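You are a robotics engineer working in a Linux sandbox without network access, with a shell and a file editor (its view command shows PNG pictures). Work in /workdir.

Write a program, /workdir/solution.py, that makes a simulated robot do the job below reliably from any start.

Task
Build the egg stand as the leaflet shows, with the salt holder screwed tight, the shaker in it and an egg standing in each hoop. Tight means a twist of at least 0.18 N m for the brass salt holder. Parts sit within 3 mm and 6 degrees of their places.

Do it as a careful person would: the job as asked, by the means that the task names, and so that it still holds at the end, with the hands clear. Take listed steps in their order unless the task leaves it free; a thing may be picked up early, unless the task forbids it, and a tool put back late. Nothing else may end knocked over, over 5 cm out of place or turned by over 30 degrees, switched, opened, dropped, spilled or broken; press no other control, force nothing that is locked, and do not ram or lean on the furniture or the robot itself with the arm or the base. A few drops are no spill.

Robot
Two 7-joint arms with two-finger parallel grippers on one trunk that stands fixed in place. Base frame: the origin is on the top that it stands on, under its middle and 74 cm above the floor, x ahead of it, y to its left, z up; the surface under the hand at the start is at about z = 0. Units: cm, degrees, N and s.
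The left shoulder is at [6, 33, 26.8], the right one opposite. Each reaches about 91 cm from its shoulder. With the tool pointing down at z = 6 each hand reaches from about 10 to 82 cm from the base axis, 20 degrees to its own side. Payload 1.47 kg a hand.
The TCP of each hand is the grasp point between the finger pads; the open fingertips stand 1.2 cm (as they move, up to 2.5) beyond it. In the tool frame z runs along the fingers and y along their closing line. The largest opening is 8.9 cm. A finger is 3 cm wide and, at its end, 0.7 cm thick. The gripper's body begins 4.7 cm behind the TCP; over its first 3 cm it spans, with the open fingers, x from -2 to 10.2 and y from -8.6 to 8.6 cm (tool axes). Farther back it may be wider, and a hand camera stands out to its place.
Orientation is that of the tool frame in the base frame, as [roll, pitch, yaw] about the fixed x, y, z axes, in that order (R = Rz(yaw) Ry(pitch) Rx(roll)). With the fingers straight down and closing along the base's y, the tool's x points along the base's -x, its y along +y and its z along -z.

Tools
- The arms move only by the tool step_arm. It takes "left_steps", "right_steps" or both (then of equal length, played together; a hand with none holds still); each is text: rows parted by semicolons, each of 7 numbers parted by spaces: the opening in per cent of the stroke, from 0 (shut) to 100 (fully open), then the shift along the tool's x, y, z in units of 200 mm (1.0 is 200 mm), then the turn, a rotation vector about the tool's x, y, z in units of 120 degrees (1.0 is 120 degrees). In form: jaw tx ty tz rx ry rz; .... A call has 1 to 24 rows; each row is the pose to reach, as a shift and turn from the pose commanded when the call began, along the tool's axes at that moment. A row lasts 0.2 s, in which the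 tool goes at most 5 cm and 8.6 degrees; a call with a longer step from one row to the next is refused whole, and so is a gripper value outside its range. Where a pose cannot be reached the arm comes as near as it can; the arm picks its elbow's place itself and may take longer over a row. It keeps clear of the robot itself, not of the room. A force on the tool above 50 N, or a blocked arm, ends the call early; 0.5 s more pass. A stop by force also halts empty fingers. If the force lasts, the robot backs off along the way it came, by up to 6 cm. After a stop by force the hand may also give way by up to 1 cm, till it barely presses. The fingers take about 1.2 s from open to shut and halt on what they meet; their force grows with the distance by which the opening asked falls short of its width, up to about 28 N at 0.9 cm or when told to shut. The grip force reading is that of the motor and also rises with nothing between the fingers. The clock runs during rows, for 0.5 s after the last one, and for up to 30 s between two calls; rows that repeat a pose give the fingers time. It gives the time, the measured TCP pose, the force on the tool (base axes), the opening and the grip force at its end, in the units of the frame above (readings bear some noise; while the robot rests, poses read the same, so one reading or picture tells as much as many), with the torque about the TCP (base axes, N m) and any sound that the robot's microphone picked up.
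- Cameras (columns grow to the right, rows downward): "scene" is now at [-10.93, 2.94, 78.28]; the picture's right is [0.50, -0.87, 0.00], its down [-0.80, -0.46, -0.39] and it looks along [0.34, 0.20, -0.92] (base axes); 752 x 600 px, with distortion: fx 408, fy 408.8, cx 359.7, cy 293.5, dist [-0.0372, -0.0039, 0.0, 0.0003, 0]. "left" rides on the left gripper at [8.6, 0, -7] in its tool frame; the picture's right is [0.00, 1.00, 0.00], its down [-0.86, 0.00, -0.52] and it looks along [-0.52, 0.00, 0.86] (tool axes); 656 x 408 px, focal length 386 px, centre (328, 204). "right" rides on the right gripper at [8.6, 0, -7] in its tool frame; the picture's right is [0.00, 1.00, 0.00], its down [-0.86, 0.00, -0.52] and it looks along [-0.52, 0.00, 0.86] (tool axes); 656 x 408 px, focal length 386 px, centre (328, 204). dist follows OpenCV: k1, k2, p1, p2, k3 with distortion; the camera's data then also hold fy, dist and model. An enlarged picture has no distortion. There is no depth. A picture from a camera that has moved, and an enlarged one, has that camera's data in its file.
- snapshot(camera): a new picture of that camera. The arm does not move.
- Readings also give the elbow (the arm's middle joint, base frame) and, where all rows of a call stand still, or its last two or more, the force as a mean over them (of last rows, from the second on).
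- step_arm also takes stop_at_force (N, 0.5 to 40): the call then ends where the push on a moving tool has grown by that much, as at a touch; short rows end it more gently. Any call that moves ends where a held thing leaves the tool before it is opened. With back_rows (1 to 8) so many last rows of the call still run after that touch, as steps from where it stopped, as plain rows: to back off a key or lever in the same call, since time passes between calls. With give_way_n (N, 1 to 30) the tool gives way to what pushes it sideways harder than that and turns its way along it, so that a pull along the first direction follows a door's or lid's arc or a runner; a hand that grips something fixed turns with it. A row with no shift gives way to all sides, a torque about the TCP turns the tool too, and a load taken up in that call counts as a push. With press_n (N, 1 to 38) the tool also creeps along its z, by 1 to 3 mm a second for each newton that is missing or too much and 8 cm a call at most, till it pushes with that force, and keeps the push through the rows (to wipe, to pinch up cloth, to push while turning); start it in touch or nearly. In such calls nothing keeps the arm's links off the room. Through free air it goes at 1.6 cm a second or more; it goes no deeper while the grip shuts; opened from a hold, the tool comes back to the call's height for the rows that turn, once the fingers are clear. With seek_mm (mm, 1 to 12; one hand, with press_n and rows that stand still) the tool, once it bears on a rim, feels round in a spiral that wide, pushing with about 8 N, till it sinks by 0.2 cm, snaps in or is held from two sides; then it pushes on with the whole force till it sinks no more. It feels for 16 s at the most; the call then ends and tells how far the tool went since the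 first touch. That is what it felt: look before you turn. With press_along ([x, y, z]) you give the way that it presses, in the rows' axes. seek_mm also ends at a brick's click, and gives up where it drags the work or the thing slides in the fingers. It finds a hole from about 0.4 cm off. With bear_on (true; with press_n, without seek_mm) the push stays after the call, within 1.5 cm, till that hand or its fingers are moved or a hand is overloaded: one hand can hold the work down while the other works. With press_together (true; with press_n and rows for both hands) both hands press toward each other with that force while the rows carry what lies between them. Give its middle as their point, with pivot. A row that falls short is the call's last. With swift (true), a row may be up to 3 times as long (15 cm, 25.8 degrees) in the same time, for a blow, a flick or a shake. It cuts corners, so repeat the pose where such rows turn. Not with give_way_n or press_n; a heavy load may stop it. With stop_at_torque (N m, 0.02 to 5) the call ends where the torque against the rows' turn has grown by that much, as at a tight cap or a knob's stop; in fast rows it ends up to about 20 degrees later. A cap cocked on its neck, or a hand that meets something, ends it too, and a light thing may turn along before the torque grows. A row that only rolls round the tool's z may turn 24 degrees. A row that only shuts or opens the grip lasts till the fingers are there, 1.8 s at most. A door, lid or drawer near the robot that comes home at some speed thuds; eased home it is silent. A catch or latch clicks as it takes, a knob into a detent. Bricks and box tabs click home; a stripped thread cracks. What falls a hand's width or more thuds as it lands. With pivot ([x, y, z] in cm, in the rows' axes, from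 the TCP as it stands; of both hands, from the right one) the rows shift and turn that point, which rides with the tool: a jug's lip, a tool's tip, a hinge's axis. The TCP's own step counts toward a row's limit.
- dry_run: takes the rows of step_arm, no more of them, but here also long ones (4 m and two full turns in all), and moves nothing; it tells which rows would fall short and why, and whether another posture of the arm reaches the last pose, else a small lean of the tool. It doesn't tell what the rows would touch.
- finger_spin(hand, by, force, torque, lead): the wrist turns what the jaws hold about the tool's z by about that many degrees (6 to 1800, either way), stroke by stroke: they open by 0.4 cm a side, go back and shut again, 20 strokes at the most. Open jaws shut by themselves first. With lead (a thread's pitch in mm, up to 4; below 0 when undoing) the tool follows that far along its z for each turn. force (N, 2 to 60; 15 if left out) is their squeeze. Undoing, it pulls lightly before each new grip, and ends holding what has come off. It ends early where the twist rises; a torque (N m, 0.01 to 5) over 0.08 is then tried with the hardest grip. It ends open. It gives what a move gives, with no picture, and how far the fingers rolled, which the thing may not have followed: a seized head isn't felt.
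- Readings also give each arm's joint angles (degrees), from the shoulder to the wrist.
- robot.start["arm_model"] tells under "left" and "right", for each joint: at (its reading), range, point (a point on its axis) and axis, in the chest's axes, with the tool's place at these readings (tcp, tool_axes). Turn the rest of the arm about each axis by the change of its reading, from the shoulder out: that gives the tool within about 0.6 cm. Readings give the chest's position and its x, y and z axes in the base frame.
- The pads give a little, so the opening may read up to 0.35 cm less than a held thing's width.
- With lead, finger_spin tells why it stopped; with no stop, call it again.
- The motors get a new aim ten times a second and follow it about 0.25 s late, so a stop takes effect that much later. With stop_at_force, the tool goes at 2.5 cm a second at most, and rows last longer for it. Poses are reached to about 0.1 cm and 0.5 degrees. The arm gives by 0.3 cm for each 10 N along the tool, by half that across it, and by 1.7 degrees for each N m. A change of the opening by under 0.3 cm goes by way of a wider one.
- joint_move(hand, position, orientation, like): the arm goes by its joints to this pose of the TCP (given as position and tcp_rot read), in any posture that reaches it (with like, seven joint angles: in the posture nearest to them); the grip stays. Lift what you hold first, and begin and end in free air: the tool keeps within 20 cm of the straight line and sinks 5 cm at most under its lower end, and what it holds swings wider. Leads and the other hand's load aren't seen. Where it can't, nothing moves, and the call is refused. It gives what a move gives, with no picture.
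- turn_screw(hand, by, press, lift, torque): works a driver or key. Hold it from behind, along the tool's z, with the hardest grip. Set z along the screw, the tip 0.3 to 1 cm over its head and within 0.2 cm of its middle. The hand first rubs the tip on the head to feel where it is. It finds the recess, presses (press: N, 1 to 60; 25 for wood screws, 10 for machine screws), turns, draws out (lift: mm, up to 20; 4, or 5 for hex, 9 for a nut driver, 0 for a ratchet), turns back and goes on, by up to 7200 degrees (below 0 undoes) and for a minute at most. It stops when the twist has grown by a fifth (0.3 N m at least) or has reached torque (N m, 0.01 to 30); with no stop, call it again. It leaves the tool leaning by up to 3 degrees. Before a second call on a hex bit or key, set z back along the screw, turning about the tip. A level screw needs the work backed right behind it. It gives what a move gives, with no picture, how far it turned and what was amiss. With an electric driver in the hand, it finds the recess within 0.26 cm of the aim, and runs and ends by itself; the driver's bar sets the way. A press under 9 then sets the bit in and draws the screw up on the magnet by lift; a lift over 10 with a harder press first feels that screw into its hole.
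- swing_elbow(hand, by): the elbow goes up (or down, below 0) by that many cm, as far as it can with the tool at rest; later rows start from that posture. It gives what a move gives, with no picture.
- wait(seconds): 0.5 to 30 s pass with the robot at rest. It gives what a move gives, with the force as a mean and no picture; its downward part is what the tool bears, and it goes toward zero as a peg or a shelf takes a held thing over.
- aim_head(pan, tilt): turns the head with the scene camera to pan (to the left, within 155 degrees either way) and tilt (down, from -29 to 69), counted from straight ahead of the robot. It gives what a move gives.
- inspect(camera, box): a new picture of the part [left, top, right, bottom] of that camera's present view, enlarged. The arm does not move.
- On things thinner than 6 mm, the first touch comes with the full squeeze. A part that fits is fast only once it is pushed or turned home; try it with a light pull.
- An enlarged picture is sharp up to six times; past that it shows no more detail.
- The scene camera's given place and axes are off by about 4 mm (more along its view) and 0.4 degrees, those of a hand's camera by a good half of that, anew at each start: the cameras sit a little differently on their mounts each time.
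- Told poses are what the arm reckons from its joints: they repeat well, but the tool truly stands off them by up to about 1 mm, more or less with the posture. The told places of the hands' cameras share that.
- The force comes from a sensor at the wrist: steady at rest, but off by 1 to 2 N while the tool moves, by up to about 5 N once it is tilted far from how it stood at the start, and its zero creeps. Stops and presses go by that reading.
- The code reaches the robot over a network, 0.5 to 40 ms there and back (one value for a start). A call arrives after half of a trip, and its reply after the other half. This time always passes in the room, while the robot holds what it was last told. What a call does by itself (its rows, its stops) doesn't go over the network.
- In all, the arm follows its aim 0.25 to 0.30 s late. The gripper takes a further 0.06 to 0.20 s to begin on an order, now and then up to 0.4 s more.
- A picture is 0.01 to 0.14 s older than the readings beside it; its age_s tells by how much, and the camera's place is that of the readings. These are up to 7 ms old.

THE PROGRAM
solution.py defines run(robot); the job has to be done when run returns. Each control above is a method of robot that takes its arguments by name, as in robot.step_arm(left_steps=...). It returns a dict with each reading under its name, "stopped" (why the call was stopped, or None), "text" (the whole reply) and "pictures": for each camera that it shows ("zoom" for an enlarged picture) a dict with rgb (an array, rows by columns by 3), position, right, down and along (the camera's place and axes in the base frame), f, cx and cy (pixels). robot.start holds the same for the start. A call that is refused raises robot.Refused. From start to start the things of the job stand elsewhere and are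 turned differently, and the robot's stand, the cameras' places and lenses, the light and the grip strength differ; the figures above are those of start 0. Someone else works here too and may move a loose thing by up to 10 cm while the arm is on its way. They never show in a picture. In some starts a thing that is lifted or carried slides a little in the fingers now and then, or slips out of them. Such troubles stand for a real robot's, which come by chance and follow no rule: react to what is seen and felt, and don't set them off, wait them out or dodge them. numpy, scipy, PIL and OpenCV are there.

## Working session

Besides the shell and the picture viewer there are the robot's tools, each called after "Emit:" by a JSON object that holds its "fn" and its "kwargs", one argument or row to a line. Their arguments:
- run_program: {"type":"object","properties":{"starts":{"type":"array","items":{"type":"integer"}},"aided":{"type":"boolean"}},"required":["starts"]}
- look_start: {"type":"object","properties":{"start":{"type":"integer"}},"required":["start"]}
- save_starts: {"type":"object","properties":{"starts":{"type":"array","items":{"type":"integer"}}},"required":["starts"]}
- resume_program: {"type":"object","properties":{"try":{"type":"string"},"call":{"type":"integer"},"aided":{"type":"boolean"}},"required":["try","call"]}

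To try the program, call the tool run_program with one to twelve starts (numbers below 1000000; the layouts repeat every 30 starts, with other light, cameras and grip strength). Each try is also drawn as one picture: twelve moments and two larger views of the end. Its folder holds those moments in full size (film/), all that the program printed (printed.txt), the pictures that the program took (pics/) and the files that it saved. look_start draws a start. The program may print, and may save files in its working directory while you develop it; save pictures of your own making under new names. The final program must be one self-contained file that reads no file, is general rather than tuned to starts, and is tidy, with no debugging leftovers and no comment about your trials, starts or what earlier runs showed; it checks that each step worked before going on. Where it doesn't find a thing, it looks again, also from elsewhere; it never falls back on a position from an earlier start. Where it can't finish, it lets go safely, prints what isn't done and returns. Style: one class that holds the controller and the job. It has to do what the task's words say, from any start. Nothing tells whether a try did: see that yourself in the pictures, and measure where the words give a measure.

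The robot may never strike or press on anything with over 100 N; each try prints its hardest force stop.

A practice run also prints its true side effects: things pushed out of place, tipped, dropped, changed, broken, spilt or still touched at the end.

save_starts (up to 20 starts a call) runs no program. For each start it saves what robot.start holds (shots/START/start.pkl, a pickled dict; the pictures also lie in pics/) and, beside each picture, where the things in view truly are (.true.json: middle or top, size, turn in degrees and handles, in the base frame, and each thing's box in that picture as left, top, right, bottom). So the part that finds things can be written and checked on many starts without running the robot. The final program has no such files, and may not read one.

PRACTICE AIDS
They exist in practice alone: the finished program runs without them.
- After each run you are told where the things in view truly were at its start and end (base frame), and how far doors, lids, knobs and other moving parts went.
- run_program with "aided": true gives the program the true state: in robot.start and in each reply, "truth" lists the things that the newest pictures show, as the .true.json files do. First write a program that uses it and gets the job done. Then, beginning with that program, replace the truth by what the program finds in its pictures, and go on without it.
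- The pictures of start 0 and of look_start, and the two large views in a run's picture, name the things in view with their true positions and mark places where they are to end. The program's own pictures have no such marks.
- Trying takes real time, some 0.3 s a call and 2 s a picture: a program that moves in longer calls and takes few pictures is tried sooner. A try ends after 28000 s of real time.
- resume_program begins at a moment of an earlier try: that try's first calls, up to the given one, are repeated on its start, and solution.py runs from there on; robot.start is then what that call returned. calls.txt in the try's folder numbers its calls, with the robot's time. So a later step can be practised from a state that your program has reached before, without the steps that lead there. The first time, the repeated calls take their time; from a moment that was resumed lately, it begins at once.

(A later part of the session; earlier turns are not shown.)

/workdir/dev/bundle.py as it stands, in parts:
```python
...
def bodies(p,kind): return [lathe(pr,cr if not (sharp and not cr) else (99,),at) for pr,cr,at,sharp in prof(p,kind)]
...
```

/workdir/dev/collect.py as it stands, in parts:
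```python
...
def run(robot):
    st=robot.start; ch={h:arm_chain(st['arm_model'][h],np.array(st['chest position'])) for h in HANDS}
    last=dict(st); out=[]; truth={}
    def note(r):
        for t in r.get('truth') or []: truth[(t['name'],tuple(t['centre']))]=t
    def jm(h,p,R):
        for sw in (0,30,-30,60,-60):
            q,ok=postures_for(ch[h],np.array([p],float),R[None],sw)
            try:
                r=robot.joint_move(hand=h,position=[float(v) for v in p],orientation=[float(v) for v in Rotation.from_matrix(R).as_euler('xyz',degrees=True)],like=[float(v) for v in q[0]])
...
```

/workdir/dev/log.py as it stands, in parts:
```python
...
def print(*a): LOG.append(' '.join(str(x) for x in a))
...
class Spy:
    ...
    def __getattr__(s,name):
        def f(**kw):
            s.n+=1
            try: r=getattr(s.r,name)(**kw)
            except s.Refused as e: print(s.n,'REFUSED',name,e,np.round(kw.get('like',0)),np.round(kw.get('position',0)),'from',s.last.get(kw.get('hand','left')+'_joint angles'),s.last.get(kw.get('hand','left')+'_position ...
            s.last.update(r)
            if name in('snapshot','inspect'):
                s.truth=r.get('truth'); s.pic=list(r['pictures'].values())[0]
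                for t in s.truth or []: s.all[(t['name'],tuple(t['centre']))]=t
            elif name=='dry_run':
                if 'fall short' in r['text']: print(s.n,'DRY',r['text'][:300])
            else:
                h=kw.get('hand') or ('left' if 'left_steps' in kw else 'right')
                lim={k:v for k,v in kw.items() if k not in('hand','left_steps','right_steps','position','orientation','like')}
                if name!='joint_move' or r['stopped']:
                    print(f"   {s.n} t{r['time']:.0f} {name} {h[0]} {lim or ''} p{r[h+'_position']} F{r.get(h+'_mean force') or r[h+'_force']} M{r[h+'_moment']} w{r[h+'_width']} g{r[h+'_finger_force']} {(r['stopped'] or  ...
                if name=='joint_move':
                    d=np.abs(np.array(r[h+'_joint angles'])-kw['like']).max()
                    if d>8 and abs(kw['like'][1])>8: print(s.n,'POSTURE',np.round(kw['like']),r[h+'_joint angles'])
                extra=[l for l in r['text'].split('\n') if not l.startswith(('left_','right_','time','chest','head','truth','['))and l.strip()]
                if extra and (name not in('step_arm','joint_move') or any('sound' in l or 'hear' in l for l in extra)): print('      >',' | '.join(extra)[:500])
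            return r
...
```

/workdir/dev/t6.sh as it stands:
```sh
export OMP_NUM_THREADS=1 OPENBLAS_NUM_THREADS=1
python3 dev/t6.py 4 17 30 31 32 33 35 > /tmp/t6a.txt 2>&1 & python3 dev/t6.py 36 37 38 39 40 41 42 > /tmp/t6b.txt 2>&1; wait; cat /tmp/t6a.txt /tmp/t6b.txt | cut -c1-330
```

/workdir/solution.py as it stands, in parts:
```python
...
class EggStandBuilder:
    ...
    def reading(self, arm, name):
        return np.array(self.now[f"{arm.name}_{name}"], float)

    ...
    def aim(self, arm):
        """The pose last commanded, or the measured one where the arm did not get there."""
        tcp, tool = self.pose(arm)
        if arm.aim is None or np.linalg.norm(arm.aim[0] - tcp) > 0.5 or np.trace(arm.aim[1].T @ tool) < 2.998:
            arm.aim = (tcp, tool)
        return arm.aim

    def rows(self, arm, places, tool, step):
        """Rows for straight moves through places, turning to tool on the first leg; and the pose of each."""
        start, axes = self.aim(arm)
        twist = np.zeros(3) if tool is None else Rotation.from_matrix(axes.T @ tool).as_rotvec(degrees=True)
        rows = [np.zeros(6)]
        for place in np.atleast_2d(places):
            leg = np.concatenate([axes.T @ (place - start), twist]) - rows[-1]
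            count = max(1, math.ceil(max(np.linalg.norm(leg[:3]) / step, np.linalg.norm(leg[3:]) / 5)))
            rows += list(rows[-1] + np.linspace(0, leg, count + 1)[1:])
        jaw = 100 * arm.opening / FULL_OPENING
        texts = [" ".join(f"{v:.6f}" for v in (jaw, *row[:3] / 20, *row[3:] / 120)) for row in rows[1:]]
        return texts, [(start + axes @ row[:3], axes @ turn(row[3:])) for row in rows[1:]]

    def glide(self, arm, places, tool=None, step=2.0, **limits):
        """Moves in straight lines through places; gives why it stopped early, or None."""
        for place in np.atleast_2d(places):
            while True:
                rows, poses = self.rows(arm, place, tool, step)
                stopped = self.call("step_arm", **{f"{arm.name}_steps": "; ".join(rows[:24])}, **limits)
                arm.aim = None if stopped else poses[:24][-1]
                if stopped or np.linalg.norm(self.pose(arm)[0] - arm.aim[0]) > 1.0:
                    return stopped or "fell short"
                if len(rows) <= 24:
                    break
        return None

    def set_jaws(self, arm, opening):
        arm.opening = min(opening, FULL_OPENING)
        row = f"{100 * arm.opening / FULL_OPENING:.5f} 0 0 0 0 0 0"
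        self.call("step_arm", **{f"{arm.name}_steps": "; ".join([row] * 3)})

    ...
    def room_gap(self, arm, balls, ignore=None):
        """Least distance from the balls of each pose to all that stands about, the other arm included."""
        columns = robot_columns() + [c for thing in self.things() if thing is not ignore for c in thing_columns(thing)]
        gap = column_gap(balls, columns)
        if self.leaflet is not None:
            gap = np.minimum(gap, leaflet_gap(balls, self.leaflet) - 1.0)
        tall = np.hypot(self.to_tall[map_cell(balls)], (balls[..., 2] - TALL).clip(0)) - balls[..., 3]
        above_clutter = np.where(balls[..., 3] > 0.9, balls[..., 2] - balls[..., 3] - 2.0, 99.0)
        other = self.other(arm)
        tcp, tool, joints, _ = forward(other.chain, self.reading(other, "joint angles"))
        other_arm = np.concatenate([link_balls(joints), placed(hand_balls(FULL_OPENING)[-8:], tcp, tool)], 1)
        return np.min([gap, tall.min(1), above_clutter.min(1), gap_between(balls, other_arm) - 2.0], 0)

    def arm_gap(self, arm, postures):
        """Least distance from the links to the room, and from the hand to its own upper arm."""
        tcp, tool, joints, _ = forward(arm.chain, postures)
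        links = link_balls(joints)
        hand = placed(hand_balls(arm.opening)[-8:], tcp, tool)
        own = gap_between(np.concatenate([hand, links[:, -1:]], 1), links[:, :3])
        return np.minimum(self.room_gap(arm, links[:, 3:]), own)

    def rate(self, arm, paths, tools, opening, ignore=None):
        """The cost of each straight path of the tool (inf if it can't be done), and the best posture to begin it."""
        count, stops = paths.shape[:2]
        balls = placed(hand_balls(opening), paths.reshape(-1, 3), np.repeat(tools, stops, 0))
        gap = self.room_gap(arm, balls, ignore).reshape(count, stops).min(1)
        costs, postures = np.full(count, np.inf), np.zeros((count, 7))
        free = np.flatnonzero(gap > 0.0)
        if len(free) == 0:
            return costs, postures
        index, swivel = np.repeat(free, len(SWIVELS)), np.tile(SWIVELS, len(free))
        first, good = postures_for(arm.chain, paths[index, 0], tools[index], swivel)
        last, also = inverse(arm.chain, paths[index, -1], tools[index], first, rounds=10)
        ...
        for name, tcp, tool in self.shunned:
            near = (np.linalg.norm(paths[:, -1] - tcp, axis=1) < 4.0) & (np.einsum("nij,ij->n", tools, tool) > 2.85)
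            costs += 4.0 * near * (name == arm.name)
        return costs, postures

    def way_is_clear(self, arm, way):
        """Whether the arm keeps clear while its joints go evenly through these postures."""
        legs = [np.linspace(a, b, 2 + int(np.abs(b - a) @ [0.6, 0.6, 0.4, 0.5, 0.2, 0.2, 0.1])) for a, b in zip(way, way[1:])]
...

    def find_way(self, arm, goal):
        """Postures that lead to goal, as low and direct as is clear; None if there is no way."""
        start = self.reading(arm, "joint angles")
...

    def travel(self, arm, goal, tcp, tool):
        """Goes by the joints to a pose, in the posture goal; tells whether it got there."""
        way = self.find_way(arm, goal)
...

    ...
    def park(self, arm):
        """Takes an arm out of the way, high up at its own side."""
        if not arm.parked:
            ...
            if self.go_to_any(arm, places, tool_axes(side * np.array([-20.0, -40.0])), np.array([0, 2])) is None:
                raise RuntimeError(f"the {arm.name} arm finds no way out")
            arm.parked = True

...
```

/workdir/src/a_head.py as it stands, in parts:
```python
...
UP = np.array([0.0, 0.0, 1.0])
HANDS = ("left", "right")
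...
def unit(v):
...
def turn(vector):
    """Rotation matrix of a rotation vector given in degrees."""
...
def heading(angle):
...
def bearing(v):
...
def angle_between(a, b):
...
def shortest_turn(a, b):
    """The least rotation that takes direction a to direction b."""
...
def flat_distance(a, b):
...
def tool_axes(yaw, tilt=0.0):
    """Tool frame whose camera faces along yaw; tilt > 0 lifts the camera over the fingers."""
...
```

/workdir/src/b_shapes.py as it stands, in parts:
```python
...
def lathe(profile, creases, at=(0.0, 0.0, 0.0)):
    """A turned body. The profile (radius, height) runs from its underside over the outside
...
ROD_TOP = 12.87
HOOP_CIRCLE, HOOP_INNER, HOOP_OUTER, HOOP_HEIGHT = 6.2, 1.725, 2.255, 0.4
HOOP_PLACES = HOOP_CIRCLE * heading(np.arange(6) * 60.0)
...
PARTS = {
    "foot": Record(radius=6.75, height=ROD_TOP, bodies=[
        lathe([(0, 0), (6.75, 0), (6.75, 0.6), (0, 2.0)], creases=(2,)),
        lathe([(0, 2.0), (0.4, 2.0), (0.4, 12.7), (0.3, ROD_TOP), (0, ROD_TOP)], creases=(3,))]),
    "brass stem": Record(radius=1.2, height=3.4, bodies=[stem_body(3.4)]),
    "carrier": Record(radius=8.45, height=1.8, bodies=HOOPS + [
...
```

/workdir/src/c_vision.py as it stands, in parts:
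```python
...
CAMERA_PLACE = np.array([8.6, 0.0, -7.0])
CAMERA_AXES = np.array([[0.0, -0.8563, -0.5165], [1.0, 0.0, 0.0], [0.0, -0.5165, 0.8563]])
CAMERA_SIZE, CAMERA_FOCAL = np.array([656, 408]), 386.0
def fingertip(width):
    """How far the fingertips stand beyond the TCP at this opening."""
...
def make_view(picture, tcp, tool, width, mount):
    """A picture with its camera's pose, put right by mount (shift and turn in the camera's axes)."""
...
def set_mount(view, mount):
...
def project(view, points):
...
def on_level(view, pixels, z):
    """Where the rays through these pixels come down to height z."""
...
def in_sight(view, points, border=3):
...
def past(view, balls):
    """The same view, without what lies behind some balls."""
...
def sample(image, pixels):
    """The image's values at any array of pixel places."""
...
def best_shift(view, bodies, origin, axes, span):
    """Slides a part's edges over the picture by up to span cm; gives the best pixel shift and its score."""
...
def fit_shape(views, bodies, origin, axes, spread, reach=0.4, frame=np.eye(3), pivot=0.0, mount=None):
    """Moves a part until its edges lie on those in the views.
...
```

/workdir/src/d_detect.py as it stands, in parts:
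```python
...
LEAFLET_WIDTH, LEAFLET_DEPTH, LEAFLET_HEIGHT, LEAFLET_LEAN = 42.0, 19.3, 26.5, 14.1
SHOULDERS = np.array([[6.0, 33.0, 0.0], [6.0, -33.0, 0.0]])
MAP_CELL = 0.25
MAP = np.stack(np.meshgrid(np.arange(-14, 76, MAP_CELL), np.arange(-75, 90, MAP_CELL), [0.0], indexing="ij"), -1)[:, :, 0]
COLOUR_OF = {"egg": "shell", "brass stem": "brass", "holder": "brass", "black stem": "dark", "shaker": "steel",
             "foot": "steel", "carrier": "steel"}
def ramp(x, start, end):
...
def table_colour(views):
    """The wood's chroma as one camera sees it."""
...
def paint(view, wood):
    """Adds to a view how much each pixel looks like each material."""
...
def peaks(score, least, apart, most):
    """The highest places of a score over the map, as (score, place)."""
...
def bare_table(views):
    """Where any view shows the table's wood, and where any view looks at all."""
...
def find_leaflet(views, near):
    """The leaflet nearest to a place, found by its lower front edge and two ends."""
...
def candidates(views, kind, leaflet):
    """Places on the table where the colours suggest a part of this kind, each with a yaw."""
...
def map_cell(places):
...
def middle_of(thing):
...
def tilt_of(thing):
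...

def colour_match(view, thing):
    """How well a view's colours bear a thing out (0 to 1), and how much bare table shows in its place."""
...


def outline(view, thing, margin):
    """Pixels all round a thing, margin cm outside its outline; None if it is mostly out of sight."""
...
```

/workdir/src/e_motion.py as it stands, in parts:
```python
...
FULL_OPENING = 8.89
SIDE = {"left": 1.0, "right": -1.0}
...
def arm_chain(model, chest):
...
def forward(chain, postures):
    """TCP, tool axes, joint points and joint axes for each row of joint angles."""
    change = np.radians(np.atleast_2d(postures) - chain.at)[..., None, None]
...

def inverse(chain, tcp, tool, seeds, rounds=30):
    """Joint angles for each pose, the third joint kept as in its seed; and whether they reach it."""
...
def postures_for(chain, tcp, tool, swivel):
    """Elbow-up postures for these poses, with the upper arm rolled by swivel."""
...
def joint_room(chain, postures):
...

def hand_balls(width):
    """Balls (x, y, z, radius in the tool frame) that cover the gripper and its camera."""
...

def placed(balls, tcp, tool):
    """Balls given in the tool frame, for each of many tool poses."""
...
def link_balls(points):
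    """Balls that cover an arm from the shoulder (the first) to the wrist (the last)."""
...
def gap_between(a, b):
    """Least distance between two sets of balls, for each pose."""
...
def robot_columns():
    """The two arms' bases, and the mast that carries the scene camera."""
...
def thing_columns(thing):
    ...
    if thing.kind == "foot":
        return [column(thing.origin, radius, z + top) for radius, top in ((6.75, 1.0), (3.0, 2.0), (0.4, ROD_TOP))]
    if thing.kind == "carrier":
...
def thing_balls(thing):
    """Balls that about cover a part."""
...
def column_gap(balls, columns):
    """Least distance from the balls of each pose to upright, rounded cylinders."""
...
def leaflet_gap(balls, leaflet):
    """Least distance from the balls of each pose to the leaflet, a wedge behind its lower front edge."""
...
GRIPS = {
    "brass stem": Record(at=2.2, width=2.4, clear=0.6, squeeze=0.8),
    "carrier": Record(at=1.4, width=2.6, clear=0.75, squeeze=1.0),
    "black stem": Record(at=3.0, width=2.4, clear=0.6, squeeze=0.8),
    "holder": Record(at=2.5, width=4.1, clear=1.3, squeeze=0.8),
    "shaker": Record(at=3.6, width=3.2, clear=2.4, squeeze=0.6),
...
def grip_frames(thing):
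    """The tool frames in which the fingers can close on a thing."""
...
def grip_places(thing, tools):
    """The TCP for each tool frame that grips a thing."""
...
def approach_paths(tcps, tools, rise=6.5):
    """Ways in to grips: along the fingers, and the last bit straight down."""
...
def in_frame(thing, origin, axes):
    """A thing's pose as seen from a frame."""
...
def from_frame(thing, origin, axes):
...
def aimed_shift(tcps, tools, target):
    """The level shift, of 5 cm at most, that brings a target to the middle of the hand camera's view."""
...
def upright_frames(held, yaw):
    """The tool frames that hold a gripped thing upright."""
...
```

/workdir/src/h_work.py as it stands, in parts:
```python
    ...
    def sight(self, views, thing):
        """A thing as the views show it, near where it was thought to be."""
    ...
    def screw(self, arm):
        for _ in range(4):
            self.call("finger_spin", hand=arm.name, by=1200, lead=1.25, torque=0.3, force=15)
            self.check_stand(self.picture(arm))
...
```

View /workdir/view/a.png

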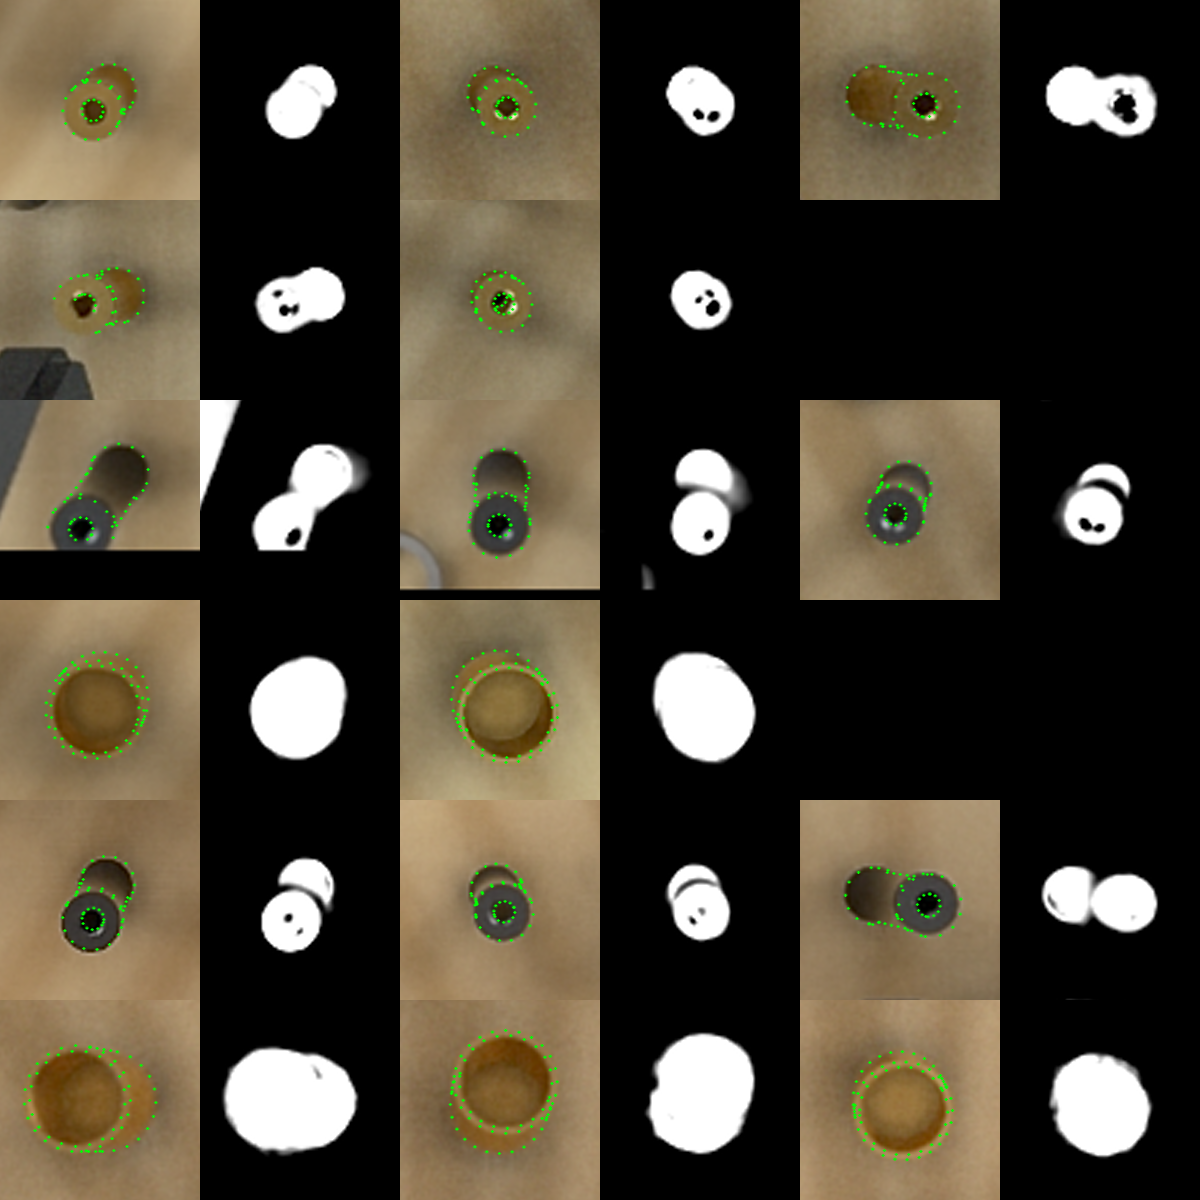

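```bash
cd /workdir && python3 - <<'E'
s=open('src/d_detect.py').read()
head=s[:s.index('def colour_match(')]
new='''def outline(thing, eye, count=32):
    """Points all round a thing's outline as seen from eye, and the outward direction at each."""
    r, h = PARTS[thing.kind].bodies[0].profile.T
    ways = heading(np.arange(25) * 15.0 + 7.0) @ shortest_turn(UP, middle_of(thing) - eye).T
    local = ways @ thing.axes
    corner = np.argmax(np.outer(flat_distance(local, np.zeros(3)), r) + np.outer(local[:, 2], h), 1)
    points = thing.origin + (unit(local * [1, 1, 0]) * r[corner, None] + UP * h[corner, None]) @ thing.axes.T
    gone = np.append(0.0, np.cumsum(np.linalg.norm(np.diff(points + 0.4 * ways, axis=0), axis=1)))
    even = np.linspace(0.0, gone[-1], count, endpoint=False)
    return (np.stack([np.interp(even, gone, column) for column in a.T], 1) for a in (points, ways))


def probes(view, thing):
    """Pixels inside a thing's outline and pixels just outside it; None if it is mostly out of sight."""
    if thing.kind == "carrier":
        ring, tops = heading(np.arange(12) * 30.0), HOOP_PLACES[:, None] + HOOP_HEIGHT * UP
        inner, outer = (thing.origin + (tops + radius * ring).reshape(-1, 3) @ thing.axes.T
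                        for radius in ((HOOP_INNER + HOOP_OUTER) / 2, HOOP_INNER - 0.6))
    else:
        points, ways = outline(thing, view.eye)
        inner, outer = np.concatenate([points - 0.35 * ways, (points[::2] + points.mean(0)) / 2]), points + 0.45 * ways
    shown = [in_sight(view, points) for points in (inner, outer)]
    if shown[0].mean() < 0.5 or shown[1].mean() < 0.25:
        return None
    return project(view, inner[shown[0]]), project(view, outer[shown[1]])


def likeness(views, thing, shifts=np.zeros((1, 3))):
    """How well the colours in and round its outline bear a thing out (0 to 1), for each shift of it."""
    scores = []
    for view in views:
        pixels, share = probes(view, thing), view.colours[COLOUR_OF[thing.kind]]
        if pixels is not None:
            moves = (project(view, middle_of(thing) + shifts) - project(view, middle_of(thing)))[:, None]
            inside, around = (sample(share, p + moves).mean(1) for p in pixels)
            scores.append(inside - around)
    return np.mean(scores, 0).clip(0) if scores else np.zeros(len(shifts))


def moved(thing, shift=np.zeros(3), twist=np.zeros(3)):
    """A thing turned about its middle by a rotation vector, and shifted."""
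    middle, rotation = middle_of(thing), turn(twist)
    return Record(kind=thing.kind, origin=middle + shift + rotation @ (thing.origin - middle), axes=rotation @ thing.axes)


def resting_poses(kind, place, yaw):
    """The ways a part can rest with its middle over a place: standing first, then lying or upside down."""
    part = PARTS[kind]
    poses = [(turn(yaw * UP), part.height / 2)]
    if kind not in ("foot", "carrier"):
        lean = {"egg": 93.0}.get(kind, 90.0)
        ways = np.arange(0.0, 180.0 if "stem" in kind else 360.0, 30.0)
        poses += [(turn(way * UP) @ turn([0.0, lean, 0.0]), part.radius) for way in ways]
    if kind == "holder":
        poses.append((turn([180.0, 0.0, 0.0]), part.height / 2))
    return [Record(kind=kind, origin=np.array([*place[:2], z]) - axes[:, 2] * part.height / 2, axes=axes)
            for axes, z in poses]


def settle(views, thing, reach, free=False):
    """Fits a resting thing to the views and scores it; it keeps its height and lean unless free."""
    part = PARTS[thing.kind]
    spin = 10.0 if thing.kind == "carrier" or 5.0 < tilt_of(thing) < 175.0 else 0.0
    spread = [1.0, 1.0, 0.5, 20.0, 20.0, 20.0] if free else [1.0, 1.0, 0.08, 0.0, 0.0, spin]
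    origin, axes, support = fit_shape(views, part.bodies, thing.origin, thing.axes, spread, reach,
                                      pivot=part.height / 2)
    seen = Record(kind=thing.kind, origin=origin, axes=axes, support=support)
    seen.score = math.sqrt(support) * float(likeness(views, seen)[0])
    return seen


def locate(views, poses, span=1.5):
    """The best fit among some poses of a part, each slid over the table by up to span; None if none shows."""
    steps = np.linspace(-span, span, 13)
    shifts = np.stack(np.meshgrid(steps, steps, [0.0]), -1).reshape(-1, 3)
    scores = np.array([likeness(views, pose, shifts) for pose in poses])
    scores[0] += 0.05
    order = [i for i in np.argsort(-scores.max(1))[:3] if scores[i].max() > max(0.3, scores.max() - 0.15)]
    fits = {i: settle(views, moved(poses[i], shifts[scores[i].argmax()]), 0.2 + span / 6) for i in order}
    return fits[max(fits, key=lambda i: fits[i].score + 0.05 * (i == 0))] if fits else None


def recognise(views, kind, place, yaw):
    """The best resting pose of this kind of part near a place; None if the views deny it."""
    poses, showing, denials = resting_poses(kind, place, yaw), [], 0
    for view in views:
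        pixels = probes(view, poses[0])
        if pixels is not None:
            share, table = (sample(view.colours[colour], pixels[0]).mean() for colour in (COLOUR_OF[kind], "table"))
            showing += [(share, view)] * bool(share > 0.25)
            denials += table > 0.85 and share < 0.1
    if denials >= len(showing):
        return None
    return locate([view for _, view in sorted(showing, key=lambda item: -item[0])[:3]], poses)


def overlap(a, b):
    """Whether two sightings claim the same room."""
    room = sum(min(PARTS[thing.kind].radius, 2.2) for thing in (a, b))
    return flat_distance(middle_of(a), middle_of(b)) < 0.8 * room


def find_things(views, kinds, leaflet):
    """All likely parts of these kinds in painted views, the surest first. Those far from the leaflet count less."""
    found = [recognise(views, kind, place, yaw) for kind in kinds for place, yaw in candidates(views, kind, leaflet)]
    found, things = [thing for thing in found if thing is not None], []
    for thing in found if leaflet is not None else ():
        thing.score *= ramp(abs((middle_of(thing) - leaflet.origin) @ leaflet.axes[:, 1]), 62.0, 48.0)
    for thing in sorted(found, key=lambda thing: -thing.score):
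        if thing.score > 0.25 and not any(overlap(thing, other) for other in things):
            things.append(thing)
    return things
'''
open('src/d_detect.py','w').write(head+new)
E
bash dev/t6.sh
```

```text
17 12s car97 foo93 bra91 egg88 egg87 sha86 egg82 egg81 egg81 egg79 bla75 hol75 | FALSE bla45@25,50 bla43@25,56 bla31@32,56 sha30@4,0 bla26@39,50 
4 11s car98 bra96 foo95 sha93 egg92 bla88 egg83 egg79 egg78 hol77 egg70 egg57 | FALSE bla42@20,51 bla42@20,45 bla39@27,44 bla32@27,51 sha31@34,53 bla30@34,45 
30 11s car99 foo96 egg91 egg90 sha90 egg88 egg85 bra85 bla84 egg83 egg81 hol73 | FALSE bla41@29,35 bla40@22,42 bla36@15,41 bla35@29,41 bla31@22,35 sha29@78,67 sha27@78,56 
31 12s car99 bra93 foo92 egg91 egg90 bla86 egg86 sha85 egg83 egg83 egg83 hol79 | FALSE bla43@25,47 bla35@25,40 bla35@39,40 bla34@32,40 sha32@4,0 sha31@8,-29 bra30@-8,-24 
32 13s car97 foo96 egg95 egg94 egg92 bra90 egg90 bla89 sha87 egg82 hol76 egg74 | FALSE bla41@25,46 bla40@25,40 bla35@32,47 bla32@39,46 egg27@-9,-3 
33 10s car98 foo95 sha93 egg93 bra90 egg90 egg86 egg86 egg86 bla86 egg83 hol82 | FALSE bla51@25,19 bla46@25,26 bla45@32,20 bla41@32,26 sha37@39,18 sha37@38,-58 car33@44,-12 bla29@39,26 sha27@4,0 
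35 11s car96 foo96 egg95 egg94 egg92 egg91 sha89 egg87 egg87 bla82 bra77 hol70 | FALSE bla52@27,27 bla48@26,20 bla42@33,20 bla37@34,26 sha35@41,17 sha30@41,-58 bla29@41,25 sha27@38,-58 sha26@7,-28 sha26@5,0 
36 11s sha98 car97 foo94 egg93 egg92 bra90 egg90 egg88 egg85 egg84 bla83 hol69 | FALSE bla42@25,50 bla41@25,56 bla32@32,56 bla30@39,56 bla26@39,49 bra25@-8,-10 
37 13s car99 sha97 foo95 bra93 egg91 bla91 egg87 egg85 egg84 egg83 hol80 egg75(T0/40) | FALSE bla46@25,30 bla40@25,36 bla36@32,30 bla34@32,36 egg33@-9,-3 bla30@39,30 sha26@7,-28 
38 12s car98 foo96 egg96 sha93 egg93 bra91 egg91 bla90 egg88 egg85 egg83 hol70 | FALSE bla47@20,52 bla47@27,51 bla44@27,44 bla36@20,45 egg28@74,62 egg28@-13,23 sha27@4,0 sha26@33,54 
39 13s egg99 car97 sha97 egg94 foo94 egg92 egg91 egg91 egg90 bra89 bla81 hol79 | FALSE bla40@23,28 bla39@29,28 bla37@30,35 bla32@23,35 bla31@17,36 
40 14s car98 foo92 egg92 egg92 sha89 bra87 egg86 egg82 bla81 egg78 hol75 egg73 | FALSE bla54@32,49 bla48@25,50 bla44@25,56 bla33@32,56 bla32@39,49 sha29@5,0 
41 11s car98 foo93 bra93 egg91 sha90 egg88 bla88 egg86 egg86 hol84 egg84 egg79 | FALSE bla44@25,30 bla42@25,36 bla34@32,37 bla34@32,30 bla31@39,29 egg28@-8,-3 bla26@39,37 
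42 12s sha96 car95 bra94 foo94 egg89 bla89 egg88 egg84 egg84 hol83 egg82 egg81 | FALSE bla51@25,10 bla49@32,10 bla46@39,10 bla43@25,16 bla37@32,17 sha29@4,0 egg26@-8,-3 
```

```bash
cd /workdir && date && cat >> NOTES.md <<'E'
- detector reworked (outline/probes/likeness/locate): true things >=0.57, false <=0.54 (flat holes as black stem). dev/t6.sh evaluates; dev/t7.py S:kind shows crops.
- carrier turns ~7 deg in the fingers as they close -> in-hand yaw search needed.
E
python3 - <<'E'
import re
# ---- shapes
s=open('src/b_shapes.py').read()
s=s.replace("lathe([(0, 0), (6.75, 0), (6.75, 0.6), (0, 2.0)], creases=(2,)),","lathe([(0, 0), (6.75, 0), (6.75, 0.6), (1.2, 2.1), (0, 2.1)], creases=(2,)),")
s=s.replace("lathe([(0, 2.0), (0.4, 2.0), (0.4, 12.7)","lathe([(0, 2.1), (0.4, 2.1), (0.4, 12.7)")
open('src/b_shapes.py','w').write(s)

# ---- vision
s=open('src/c_vision.py').read()
s+='''

def search_shape(views, bodies, origin, axes, twists, span, spread, frame=np.eye(3), pivot=0.0):
    """Like fit_shape, for a part that may have turned by any of twists and shifted by up to span."""
    view, middle, guesses = views[0], origin + pivot * axes[:, 2], []
    ways = frame * np.array(spread[:3])
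    slope = (project(view, middle + 0.01 * ways.T) - project(view, middle)).T / 0.01
    for twist in twists:
        turned = turn(twist) @ axes
        shift, score = best_shift(view, bodies, middle - pivot * turned[:, 2], turned, span)
        move = ways @ slope.T @ np.linalg.solve(slope @ slope.T + np.eye(2), shift)
        guesses.append((score, middle + move - pivot * turned[:, 2], turned))
    guesses.sort(key=lambda guess: -guess[0])
    return max((fit_shape(views, bodies, *guess[1:], spread, 0.4, frame, pivot) for guess in guesses[:3]),
               key=lambda fit: fit[2])
'''
open('src/c_vision.py','w').write(s)

# ---- detect
s=open('src/d_detect.py').read()
s=s.replace('''def likeness(views, thing, shifts=np.zeros((1, 3))):
    """How well the colours in and round its outline bear a thing out (0 to 1), for each shift of it."""''','''def likeness(views, thing, shifts=np.zeros((1, 3)), apart=True):
    """How well the colours bear a thing out (0 to 1), for each shift of it; apart, they must end at its outline."""''')
s=s.replace("scores.append(inside - around)","scores.append(inside - apart * around)")
s=s.replace('''def recognise(views''','''def examine(views, thing):
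    """The pose of a thing that may lean any way, from close views."""
    leans = [turn(way * UP) @ turn([0.0, lean, 0.0]) for lean in (35.0, 65.0, 90.0, 120.0, 150.0) for way in range(0, 360, 45)]
    middle, half = middle_of(thing), PARTS[thing.kind].height / 2
    poses = [thing] + [Record(kind=thing.kind, origin=middle - half * axes[:, 2], axes=axes) for axes in [np.eye(3)] + leans]
    shifts = np.stack(np.meshgrid(*[np.linspace(-1.2, 1.2, 7)] * 3), -1).reshape(-1, 3)
    scores = np.array([likeness(views, pose, shifts) for pose in poses])
    starts = [thing] + [moved(poses[i], shifts[scores[i].argmax()]) for i in np.argsort(-scores.max(1))[:3]]
    best = max((settle(views, pose, 0.6, free=True) for pose in starts), key=lambda fit: fit.score)
    if thing.kind != "carrier":
        both = [settle(views, pose, 0.3, free=True) for pose in (best, flipped(best))]
        best = max(both, key=lambda fit: sum(settle([view], fit, 0.15, free=True).score for view in views))
    return flipped(best) if "stem" in thing.kind and tilt_of(best) > 90.0 else best


def blank_out(view, things):
    """Takes some things' pixels out of a view's colours."""
    for thing in things:
        points, ways = outline(thing, view.eye)
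        if np.all((points - view.eye) @ view.axes[:, 2] > 1.0):
            for share in view.colours.values():
                cv2.fillConvexPoly(share, project(view, points + 0.3 * ways).astype(np.int32), 0.0)


def recognise(views''')
s=s.replace('''    return Record(kind=thing.kind, origin=middle + shift + rotation @ (thing.origin - middle), axes=rotation @ thing.axes)
''','''    return Record(**{**vars(thing), "origin": middle + shift + rotation @ (thing.origin - middle), "axes": rotation @ thing.axes})


def flipped(thing):
    return moved(thing, twist=180.0 * thing.axes[:, 0])
''')
open('src/d_detect.py','w').write(s)

# ---- motion
s=open('src/e_motion.py').read()
a=s.index('def hand_balls'); b=s.index('def placed(')
s=s[:a]+'''# Balls (x, y, z, radius in the tool frame) that cover the gripper's body, its camera and the box opposite.
BODY_BALLS = np.array(
    [(x, y, -6.2, 1.6) for x in (-0.7, 1.2) for y in (-3.8, -1.3, 1.3, 3.8)]
    + [(0.2, y, -9.3, 3.1) for y in (-2.4, 0.0, 2.4)] + [(0.0, y, -12.8, 3.9) for y in (-1.3, 1.3)]
    + [(0.0, 0.0, -17.5, 4.6), (0.0, 0.0, -22.5, 5.0), (0.0, -4.8, -15.5, 1.5)]
    + [(9.1, 0.0, -8.0, 2.0), (7.0, 0.0, -9.8, 1.1), (5.2, 0.0, -11.0, 1.1)]
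    + [(-4.6, y, z, 1.75) for y in (-1.1, 1.1) for z in (-9.3, -11.2)])


def hand_balls(width):
    """Balls that cover the whole hand at this opening."""
    tip, gap = fingertip(width), width / 2
    balls = []
    for side in (1, -1):
        balls += [(x, side * (gap + 0.35), tip - z, 0.37) for x in (-1.25, 0, 1.25) for z in (0.37, 1.2, 2.3, 3.5)]
        balls += [(x, side * (gap + 0.75), tip - z, 0.68) for x in (-0.3, 0.3) for z in (1.55, 2.6)]
        balls += [(x, side * (gap + 1.0), tip - 4.5, 1.1) for x in (-0.6, 0.6)]
        balls += [(0, side * (gap + 2.6), tip - 6.0, 1.1), (0, side * (gap + 3.6), tip - 7.4, 1.4)]
    return np.concatenate([balls, BODY_BALLS])


'''+s[b:]
s=s.replace("((6.75, 1.0), (3.0, 2.0), (0.4, ROD_TOP))","((6.75, 1.0), (5.2, 1.6), (3.2, 2.2), (0.4, ROD_TOP))")
s+='''

def steepness(held):
    """The angle between a gripped thing's axis and the way back along the fingers."""
    return float(angle_between(held.axes[:, 2], -UP))


def footing(held):
    """The frame on which a gripped thing can rest on the table: its own, or one on its side."""
    if steepness(held) < 65.0:
        return held
    up = unit(np.cross(held.axes[:, 2], np.cross(held.axes[:, 2], UP + [1e-3, 0.0, 0.0])))
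    return Record(kind=held.kind, origin=middle_of(held) - PARTS[held.kind].radius * up, axes=shortest_turn(UP, up))


def grip_suits(held):
    """Whether a part can go on the stand in this grip; the holder must lie along the axis that the wrist turns."""
    if held.kind == "holder":
        return steepness(held) < 3.5 and flat_distance(held.origin, np.zeros(3)) < 0.3
    return steepness(held) < 100.0
'''
open('src/e_motion.py','w').write(s)
E
cat > src/g_job.py <<'E'


# ---------------------------------------------------------------- the job

# The parts in the leaflet's order: where their undersides go, in the foot's frame, and the height they come in at.
SPOTS = {"brass stem": [2.2 * UP], "carrier": [5.6 * UP], "black stem": [7.4 * UP], "holder": [12.0 * UP],
         "shaker": [13.7 * UP], "egg": list(HOOP_PLACES + 4.85 * UP)}
ON_ROD = ("brass stem", "carrier", "black stem", "holder")
HOVER = {**dict.fromkeys(ON_ROD, ROD_TOP + 3.0), "shaker": 18.0, "egg": 11.5}
THREAD_PITCH_MM, THREAD_START, TIGHT = 1.25, 12.65, 0.28
TALL, CLUTTER = 27.0, 2.7
GIVE = 0.02
SURVEY_HEIGHT = 47.0
SURVEY = {"left": [(42, 48, -90), (12, 60, -90), (42, 18, -90), (18, 14, -60)],
          "right": [(18, -12, 60), (42, -6, 90), (40, -36, 90)]}
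SWIVELS = np.array([0.0, 35.0, -35.0, 70.0, -70.0])


class EggStandBuilder:
    """Drives the two arms, one at a time, and builds the stand. A step that fails raises RuntimeError."""

    def __init__(self, robot):
        self.robot = robot
        self.now = dict(robot.start)
        chest = np.array(self.now["chest position"], float)
        self.arms = [Record(name=hand, chain=arm_chain(self.now["arm_model"][hand], chest), mount=np.zeros(6), wood=None,
                            opening=FULL_OPENING, aim=None, held=None, puts=0, way_out=[], parked=False) for hand in HANDS]
        self.leaflet = None
        self.stand = None
        self.fitted = []        # parts on the stand, in the foot's frame
        self.loose = []         # parts still to be fitted
        self.tight = False
        self.doubt = None       # a place that needs another look
        self.refuted = []       # sightings that a close look did not bear out
        self.shunned = []       # tool poses that did not work out
        self.surveys = 0
        self.tall = np.zeros(MAP.shape[:2], bool)
        self.to_tall = np.zeros(MAP.shape[:2])
        self.to_clutter = np.zeros(MAP.shape[:2])

    # ------------------------------------------------------------ moving

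    def call(self, arm, control, **arguments):
        """Uses one control of the robot and checks that nothing slipped; gives why it stopped early, or None."""
        reply = getattr(self.robot, control)(**arguments)
        self.now.update(reply)
        if arm.held is not None and self.reading(arm, "width") < arm.opening + 0.12:
            lost, arm.held, arm.aim = from_frame(arm.held, *self.pose(arm)), None, None
            self.doubt = lost.origin
            raise RuntimeError(f"the {lost.kind} slipped out of the fingers")
        return reply["stopped"]

    def reading(self, arm, name):
        return np.array(self.now[f"{arm.name}_{name}"], float)

    def pose(self, arm):
        axes = Rotation.from_euler("xyz", self.reading(arm, "tcp_rot"), degrees=True).as_matrix()
        return self.reading(arm, "position"), axes

    def felt(self, arm):
        """The force on a resting tool."""
        self.call(arm, "wait", seconds=0.5)
        return self.reading(arm, "force")

    def other(self, arm):
        return self.arms[arm is self.arms[0]]

    def aim(self, arm):
        """The pose last commanded, or the measured one where the arm did not get there."""
        tcp, tool = self.pose(arm)
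        if arm.aim is None or np.linalg.norm(arm.aim[0] - tcp) > 0.5 or np.trace(arm.aim[1].T @ tool) < 2.998:
            arm.aim = (tcp, tool)
        return arm.aim

    def rows(self, arm, places, tool, step):
        """Rows for straight moves through places, turning to tool on the first leg; and the pose of each."""
        start, axes = self.aim(arm)
        twist = np.zeros(3) if tool is None else Rotation.from_matrix(axes.T @ tool).as_rotvec(degrees=True)
        rows = [np.zeros(6)]
        for place in np.atleast_2d(places):
            leg = np.concatenate([axes.T @ (place - start), twist]) - rows[-1]
            count = max(1, math.ceil(max(np.linalg.norm(leg[:3]) / step, np.linalg.norm(leg[3:]) / 5)))
            rows += list(rows[-1] + np.linspace(0, leg, count + 1)[1:])
        jaw = 100 * arm.opening / FULL_OPENING
        texts = [" ".join(f"{v:.6f}" for v in (jaw, *row[:3] / 20, *row[3:] / 120)) for row in rows[1:]]
        return texts, [(start + axes @ row[:3], axes @ turn(row[3:])) for row in rows[1:]]

    def glide(self, arm, places, tool=None, step=2.0, **limits):
        """Moves in straight lines through places; tells whether it got there without a stop."""
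        for place in np.atleast_2d(places):
            while True:
                rows, poses = self.rows(arm, place, tool, step)
                stopped = self.call(arm, "step_arm", **{f"{arm.name}_steps": "; ".join(rows[:24])}, **limits)
                arm.aim = None if stopped else poses[:24][-1]
                if stopped or np.linalg.norm(self.pose(arm)[0] - arm.aim[0]) > 1.0:
                    return False
                if len(rows) <= 24:
                    break
        return True

    def set_jaws(self, arm, opening):
        arm.opening = min(opening, FULL_OPENING)
        row = f"{100 * arm.opening / FULL_OPENING:.5f} 0 0 0 0 0 0"
        self.call(arm, "step_arm", **{f"{arm.name}_steps": "; ".join([row] * 3)})

    def can_glide(self, arm, places, tool):
        rows = "; ".join(self.rows(arm, places, tool, 4.0)[0])
        return "fall short" not in self.robot.dry_run(**{f"{arm.name}_steps": rows})["text"]

    def withdraw(self, arm):
        """Goes back up the way that the hand came down."""
        while arm.way_out:
            if arm.way_out[0][2] > self.pose(arm)[0][2]:
                self.glide(arm, arm.way_out[0])
            del arm.way_out[0]

    # ------------------------------------------------------------ keeping clear

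    def on_stand(self):
        return [from_frame(thing, self.stand.origin, self.stand.axes) for thing in self.fitted]

    def things(self):
        return self.loose + ([] if self.stand is None else [self.stand] + self.on_stand())

    def room_gap(self, arm, balls, ignore=None):
        """Least distance from the balls of each pose to all that stands about, the other arm included."""
        columns = robot_columns() + [c for thing in self.things() if thing is not ignore for c in thing_columns(thing)]
        gap = column_gap(balls, columns)
        if self.leaflet is not None:
            gap = np.minimum(gap, leaflet_gap(balls, self.leaflet) - 1.0)
        cells, z, radius = map_cell(balls), balls[..., 2], balls[..., 3]
        tall = np.hypot(self.to_tall[cells], (z - TALL).clip(0)) - radius
        low = np.minimum(np.hypot(self.to_clutter[cells], (z - CLUTTER).clip(0)), z - 0.3) - radius
        other = self.other(arm)
        tcp, tool, joints, _ = forward(other.chain, self.reading(other, "joint angles"))
        other_arm = np.concatenate([link_balls(joints), placed(BODY_BALLS[8:], tcp, tool)], 1)
        return np.min([gap, tall.min(1), np.where(radius > 0.9, low, 99.0).min(1), gap_between(balls, other_arm) - 2.0], 0)

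    def arm_gap(self, arm, postures):
        """Least distance from the links to the room, and from the hand to its own upper arm."""
        tcp, tool, joints, _ = forward(arm.chain, postures)
        links = link_balls(joints)
        own = gap_between(np.concatenate([placed(BODY_BALLS[8:], tcp, tool), links[:, -1:]], 1), links[:, :3])
        return np.minimum(self.room_gap(arm, links[:, 3:]), own)

    def rate(self, arm, paths, tools, opening, ignore=None):
        """The cost of each straight path of the tool (inf if it can't be done), and the best posture to begin it."""
        count, stops = paths.shape[:2]
        balls = placed(hand_balls(opening), paths.reshape(-1, 3), np.repeat(tools, stops, 0))
        gap = self.room_gap(arm, balls, ignore).reshape(count, stops).min(1)
        costs, postures = np.full(count, np.inf), np.zeros((count, 7))
        free = np.flatnonzero(gap > 0.0)
        if len(free) == 0:
            return costs, postures
        index, swivel = np.repeat(free, len(SWIVELS)), np.tile(SWIVELS, len(free))
        first, good = postures_for(arm.chain, paths[index, 0], tools[index], swivel)
        last, also = inverse(arm.chain, paths[index, -1], tools[index], first, rounds=10)
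        link_gap = np.minimum(self.arm_gap(arm, first), self.arm_gap(arm, last))
        room = np.minimum(joint_room(arm.chain, first), joint_room(arm.chain, last))
        stretch = np.maximum(first[:, 3], last[:, 3])
        cost = (0.5 / (gap[index].clip(0, 2.0) + 0.1) + ramp(link_gap, 5.0, 0.0) + 2 * ramp(room, 25.0, 3.0)
                + 2 * ramp(stretch, 135.0, 165.0) + np.abs(swivel) / 140
                + np.abs(first - self.reading(arm, "joint angles")).max(1) / 900)
        cost[~good | ~also | (link_gap < 0.0) | (room < 3.0) | (np.abs(last - first).max(1) > 60.0)] = np.inf
        best = cost.reshape(-1, len(SWIVELS)).argmin(1) + len(SWIVELS) * np.arange(len(free))
        costs[free], postures[free] = cost[best], first[best]
        for name, tcp, tool in self.shunned:
            near = (np.linalg.norm(paths[:, -1] - tcp, axis=1) < 3.0) & (np.einsum("nij,ij->n", tools, tool) > 2.85)
            costs += 3.0 * near * (name == arm.name)
        return costs, postures

    def way_is_clear(self, arm, way):
        """Whether the arm keeps clear while its joints go evenly through these postures."""
        legs = [np.linspace(a, b, 2 + int(np.abs(b - a) @ [0.6, 0.6, 0.4, 0.5, 0.2, 0.2, 0.1])) for a, b in zip(way, way[1:])]
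        postures = np.concatenate(legs)
        tcp, tool, _, _ = forward(arm.chain, postures)
        balls = hand_balls(float(self.reading(arm, "width")))
        if arm.held is not None:
            balls = np.concatenate([balls, thing_balls(arm.held)])
        balls = placed(balls, tcp, tool)
        gap = np.minimum(self.room_gap(arm, balls), self.arm_gap(arm, postures) + 1.0)
        gone = np.append(0.0, np.cumsum(np.linalg.norm(np.diff(balls[..., :3], axis=0), axis=-1).max(1)))
        wanted = np.minimum(np.minimum(gap[0], 1.5) + 0.05 * gone, np.minimum(gap[-1], 1.5) + 0.05 * (gone[-1] - gone))
        return bool(np.all(gap > np.minimum(wanted - 0.3, 2.0)))

    def find_way(self, arm, goal):
        """Postures that lead to goal, as low and direct as is clear; None if there is no way."""
        start = self.reading(arm, "joint angles")
        if self.way_is_clear(arm, [start, goal]):
            return [start, goal]
        ends = []
        for posture in (start, goal):
            tcp, tool, _, _ = forward(arm.chain, posture)
            out = unit((tcp - arm.chain.points[0]) * [1, 1, 0])
            shifts = [(0, 5), (0, 11), (0, 18), (0, 27), (8, 3), (8, 12), (-8, 12), (-8, 22), (12, 27), (-16, 30)]
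            places = np.concatenate([tcp + a * out + z * UP for a, z in shifts])
            raised, reached = inverse(arm.chain, places, np.repeat(tool, len(places), 0), np.tile(posture, (len(places), 1)))
            usable = reached & (joint_room(arm.chain, raised) > 2.0)
            ends.append([(0.0, [])] + [(math.hypot(*shift), [q]) for shift, q, ok in zip(shifts, raised, usable)
                                       if ok and self.way_is_clear(arm, [posture, q])])
        ways = sorted(((a + b, up + down) for a, up in ends[0] for b, down in ends[1]), key=lambda way: way[0])
        for folded in (False, True):
            for _, vias in ways:
                way = [start] + vias + [goal]
                if folded and len(vias) == 2:
                    way[2:2] = [np.array([via[0], 0, 0, 110, 0, 70, via[6]]) for via in vias]
                if (len(vias) == 2 or not folded) and self.way_is_clear(arm, way):
                    return way
        return None

    def travel(self, arm, goal, tcp, tool):
        """Goes by the joints to a pose, in the posture goal; tells whether it got there."""
        way = self.find_way(arm, goal)
        if way is None:
            return False
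        arm.parked = False
        postures = np.concatenate([np.linspace(a, b, 2 + int(np.abs(b - a)[:6].max() / 60))[1:] for a, b in zip(way, way[1:])])
        places, frames, _, _ = forward(arm.chain, postures)
        places[-1], frames[-1] = tcp, tool
        for place, frame, posture in zip(places, frames, postures):
            try:
                if self.call(arm, "joint_move", hand=arm.name, position=place.tolist(), like=posture.tolist(),
                             orientation=Rotation.from_matrix(frame).as_euler("xyz", degrees=True).tolist()):
                    arm.aim = None
                    return False
            except self.robot.Refused:
                return False
            arm.aim = (place, frame)
        return True

    def go_to_any(self, arm, tcps, tools, costs, postures):
        """Goes to the cheapest of some rated poses that it can; gives its index, or None if none is reached."""
        costs = costs.copy()
        for _ in range(5):
            best = int(np.argmin(costs))
            if not np.isfinite(costs[best]):
                break
            if self.travel(arm, postures[best], tcps[best], tools[best]):
                return best
            costs += 3.0 * (np.abs(postures - postures[best]).max(1) < 35.0)
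            costs[best] = np.inf
        return None

    def reach_any(self, arm, tcps, tools, extra):
        costs, postures = self.rate(arm, tcps[:, None], tools, float(self.reading(arm, "width")))
        return self.go_to_any(arm, tcps, tools, costs + extra, postures)

    def park(self, arm):
        """Takes an arm out of the way, high up at its own side."""
        if not arm.parked:
            side = SIDE[arm.name]
            places = np.array([[21.0, side * 75, 40.0], [26.0, side * 70, 44.0], [18.0, side * 68, 48.0]])
            if self.reach_any(arm, places, tool_axes(side * np.array([-20.0, -40.0, -90.0])), np.array([0, 2, 3])) is None:
                raise RuntimeError(f"the {arm.name} arm finds no way out")
            arm.parked = True
E
cat > src/h_look.py <<'E'

    # ------------------------------------------------------------ looking

    def picture(self, arm, around=None, radius=0.0):
        """A new picture of a hand's camera, enlarged to radius around a place if one is given."""
        tcp, tool = self.pose(arm)
        if around is None:
            picture = self.robot.snapshot(camera=arm.name)["pictures"][arm.name]
        else:
            camera = Record(eye=tcp + tool @ CAMERA_PLACE, axes=tool @ CAMERA_AXES, f=CAMERA_FOCAL, centre=CAMERA_SIZE / 2)
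            share = 2 * radius * CAMERA_FOCAL / np.linalg.norm(around - camera.eye) / CAMERA_SIZE[1]
            size = CAMERA_SIZE * np.clip(share, 0.25, 1.0)
            corner = np.clip(project(camera, around) - size / 2, 0, CAMERA_SIZE - size)
            box = [int(round(v)) for v in (*corner, *corner + size)]
            picture = self.robot.inspect(camera=arm.name, box=box)["pictures"]["zoom"]
        view = make_view(picture, tcp, tool, float(self.reading(arm, "width")), arm.mount)
        view.arm = arm
        if arm.wood is not None:
            paint(view, arm.wood)
        return view

    def clear_picture(self, arm, *zoom):
        """A new picture, without what lies behind the held thing."""
        view = self.picture(arm, *zoom)
        return view if arm.held is None else past(view, thing_balls(from_frame(arm.held, view.tcp, view.tool)))

    def views_of(self, target, distance, tilts, count=3, arms=None, radius=None):
        """Pictures of a place from several sides, enlarged to radius if one is given."""
        tools = tool_axes(*(a.ravel() for a in np.meshgrid(np.arange(0.0, 360.0, 15.0), tilts)))
        ways, views = tools @ CAMERA_AXES[:, 2], []
        tcps = target - distance * ways - tools @ CAMERA_PLACE
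        lines = target - ways[:, None] * np.linspace(6.0, distance, 10)[:, None]
        lines = np.concatenate([lines, np.full((*lines.shape[:2], 1), 0.8)], -1)
        for arm in arms or sorted(self.arms, key=lambda a: a.parked):
            if len(views) >= min(count, 2) or self.other(arm).held is not None:
                break
            self.park(self.other(arm))
            hidden = self.room_gap(arm, lines) < 0.0
            while len(views) < count:
                apart = np.min([np.full(len(ways), 50.0)] + [angle_between(ways, target - view.eye) for view in views], 0)
                if self.reach_any(arm, tcps, tools, np.where(apart < 12.0, np.inf, (50.0 - apart) / 5 + 5 * hidden)) is None:
                    break
                views.append(self.clear_picture(arm, *(() if radius is None else (target, radius))))
        if not views:
            raise RuntimeError("no hand can look at the place")
        return views

    def overview(self):
        """Pictures of the whole table from above, from other places each time."""
        views, aside = [], 7.0 * heading(137.0 * self.surveys) * (self.surveys > 0)
        self.surveys += 1
        for arm in sorted(self.arms, key=lambda a: a.parked):
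            self.park(self.other(arm))
            if arm.opening < FULL_OPENING:
                self.set_jaws(arm, FULL_OPENING)
            taken = []
            for x, y, yaw in SURVEY[arm.name]:
                tools = tool_axes(yaw + np.array([0.0, 15.0, -15.0]), 31.0)
                tcps = aside + [x, y, SURVEY_HEIGHT] - tools @ CAMERA_PLACE
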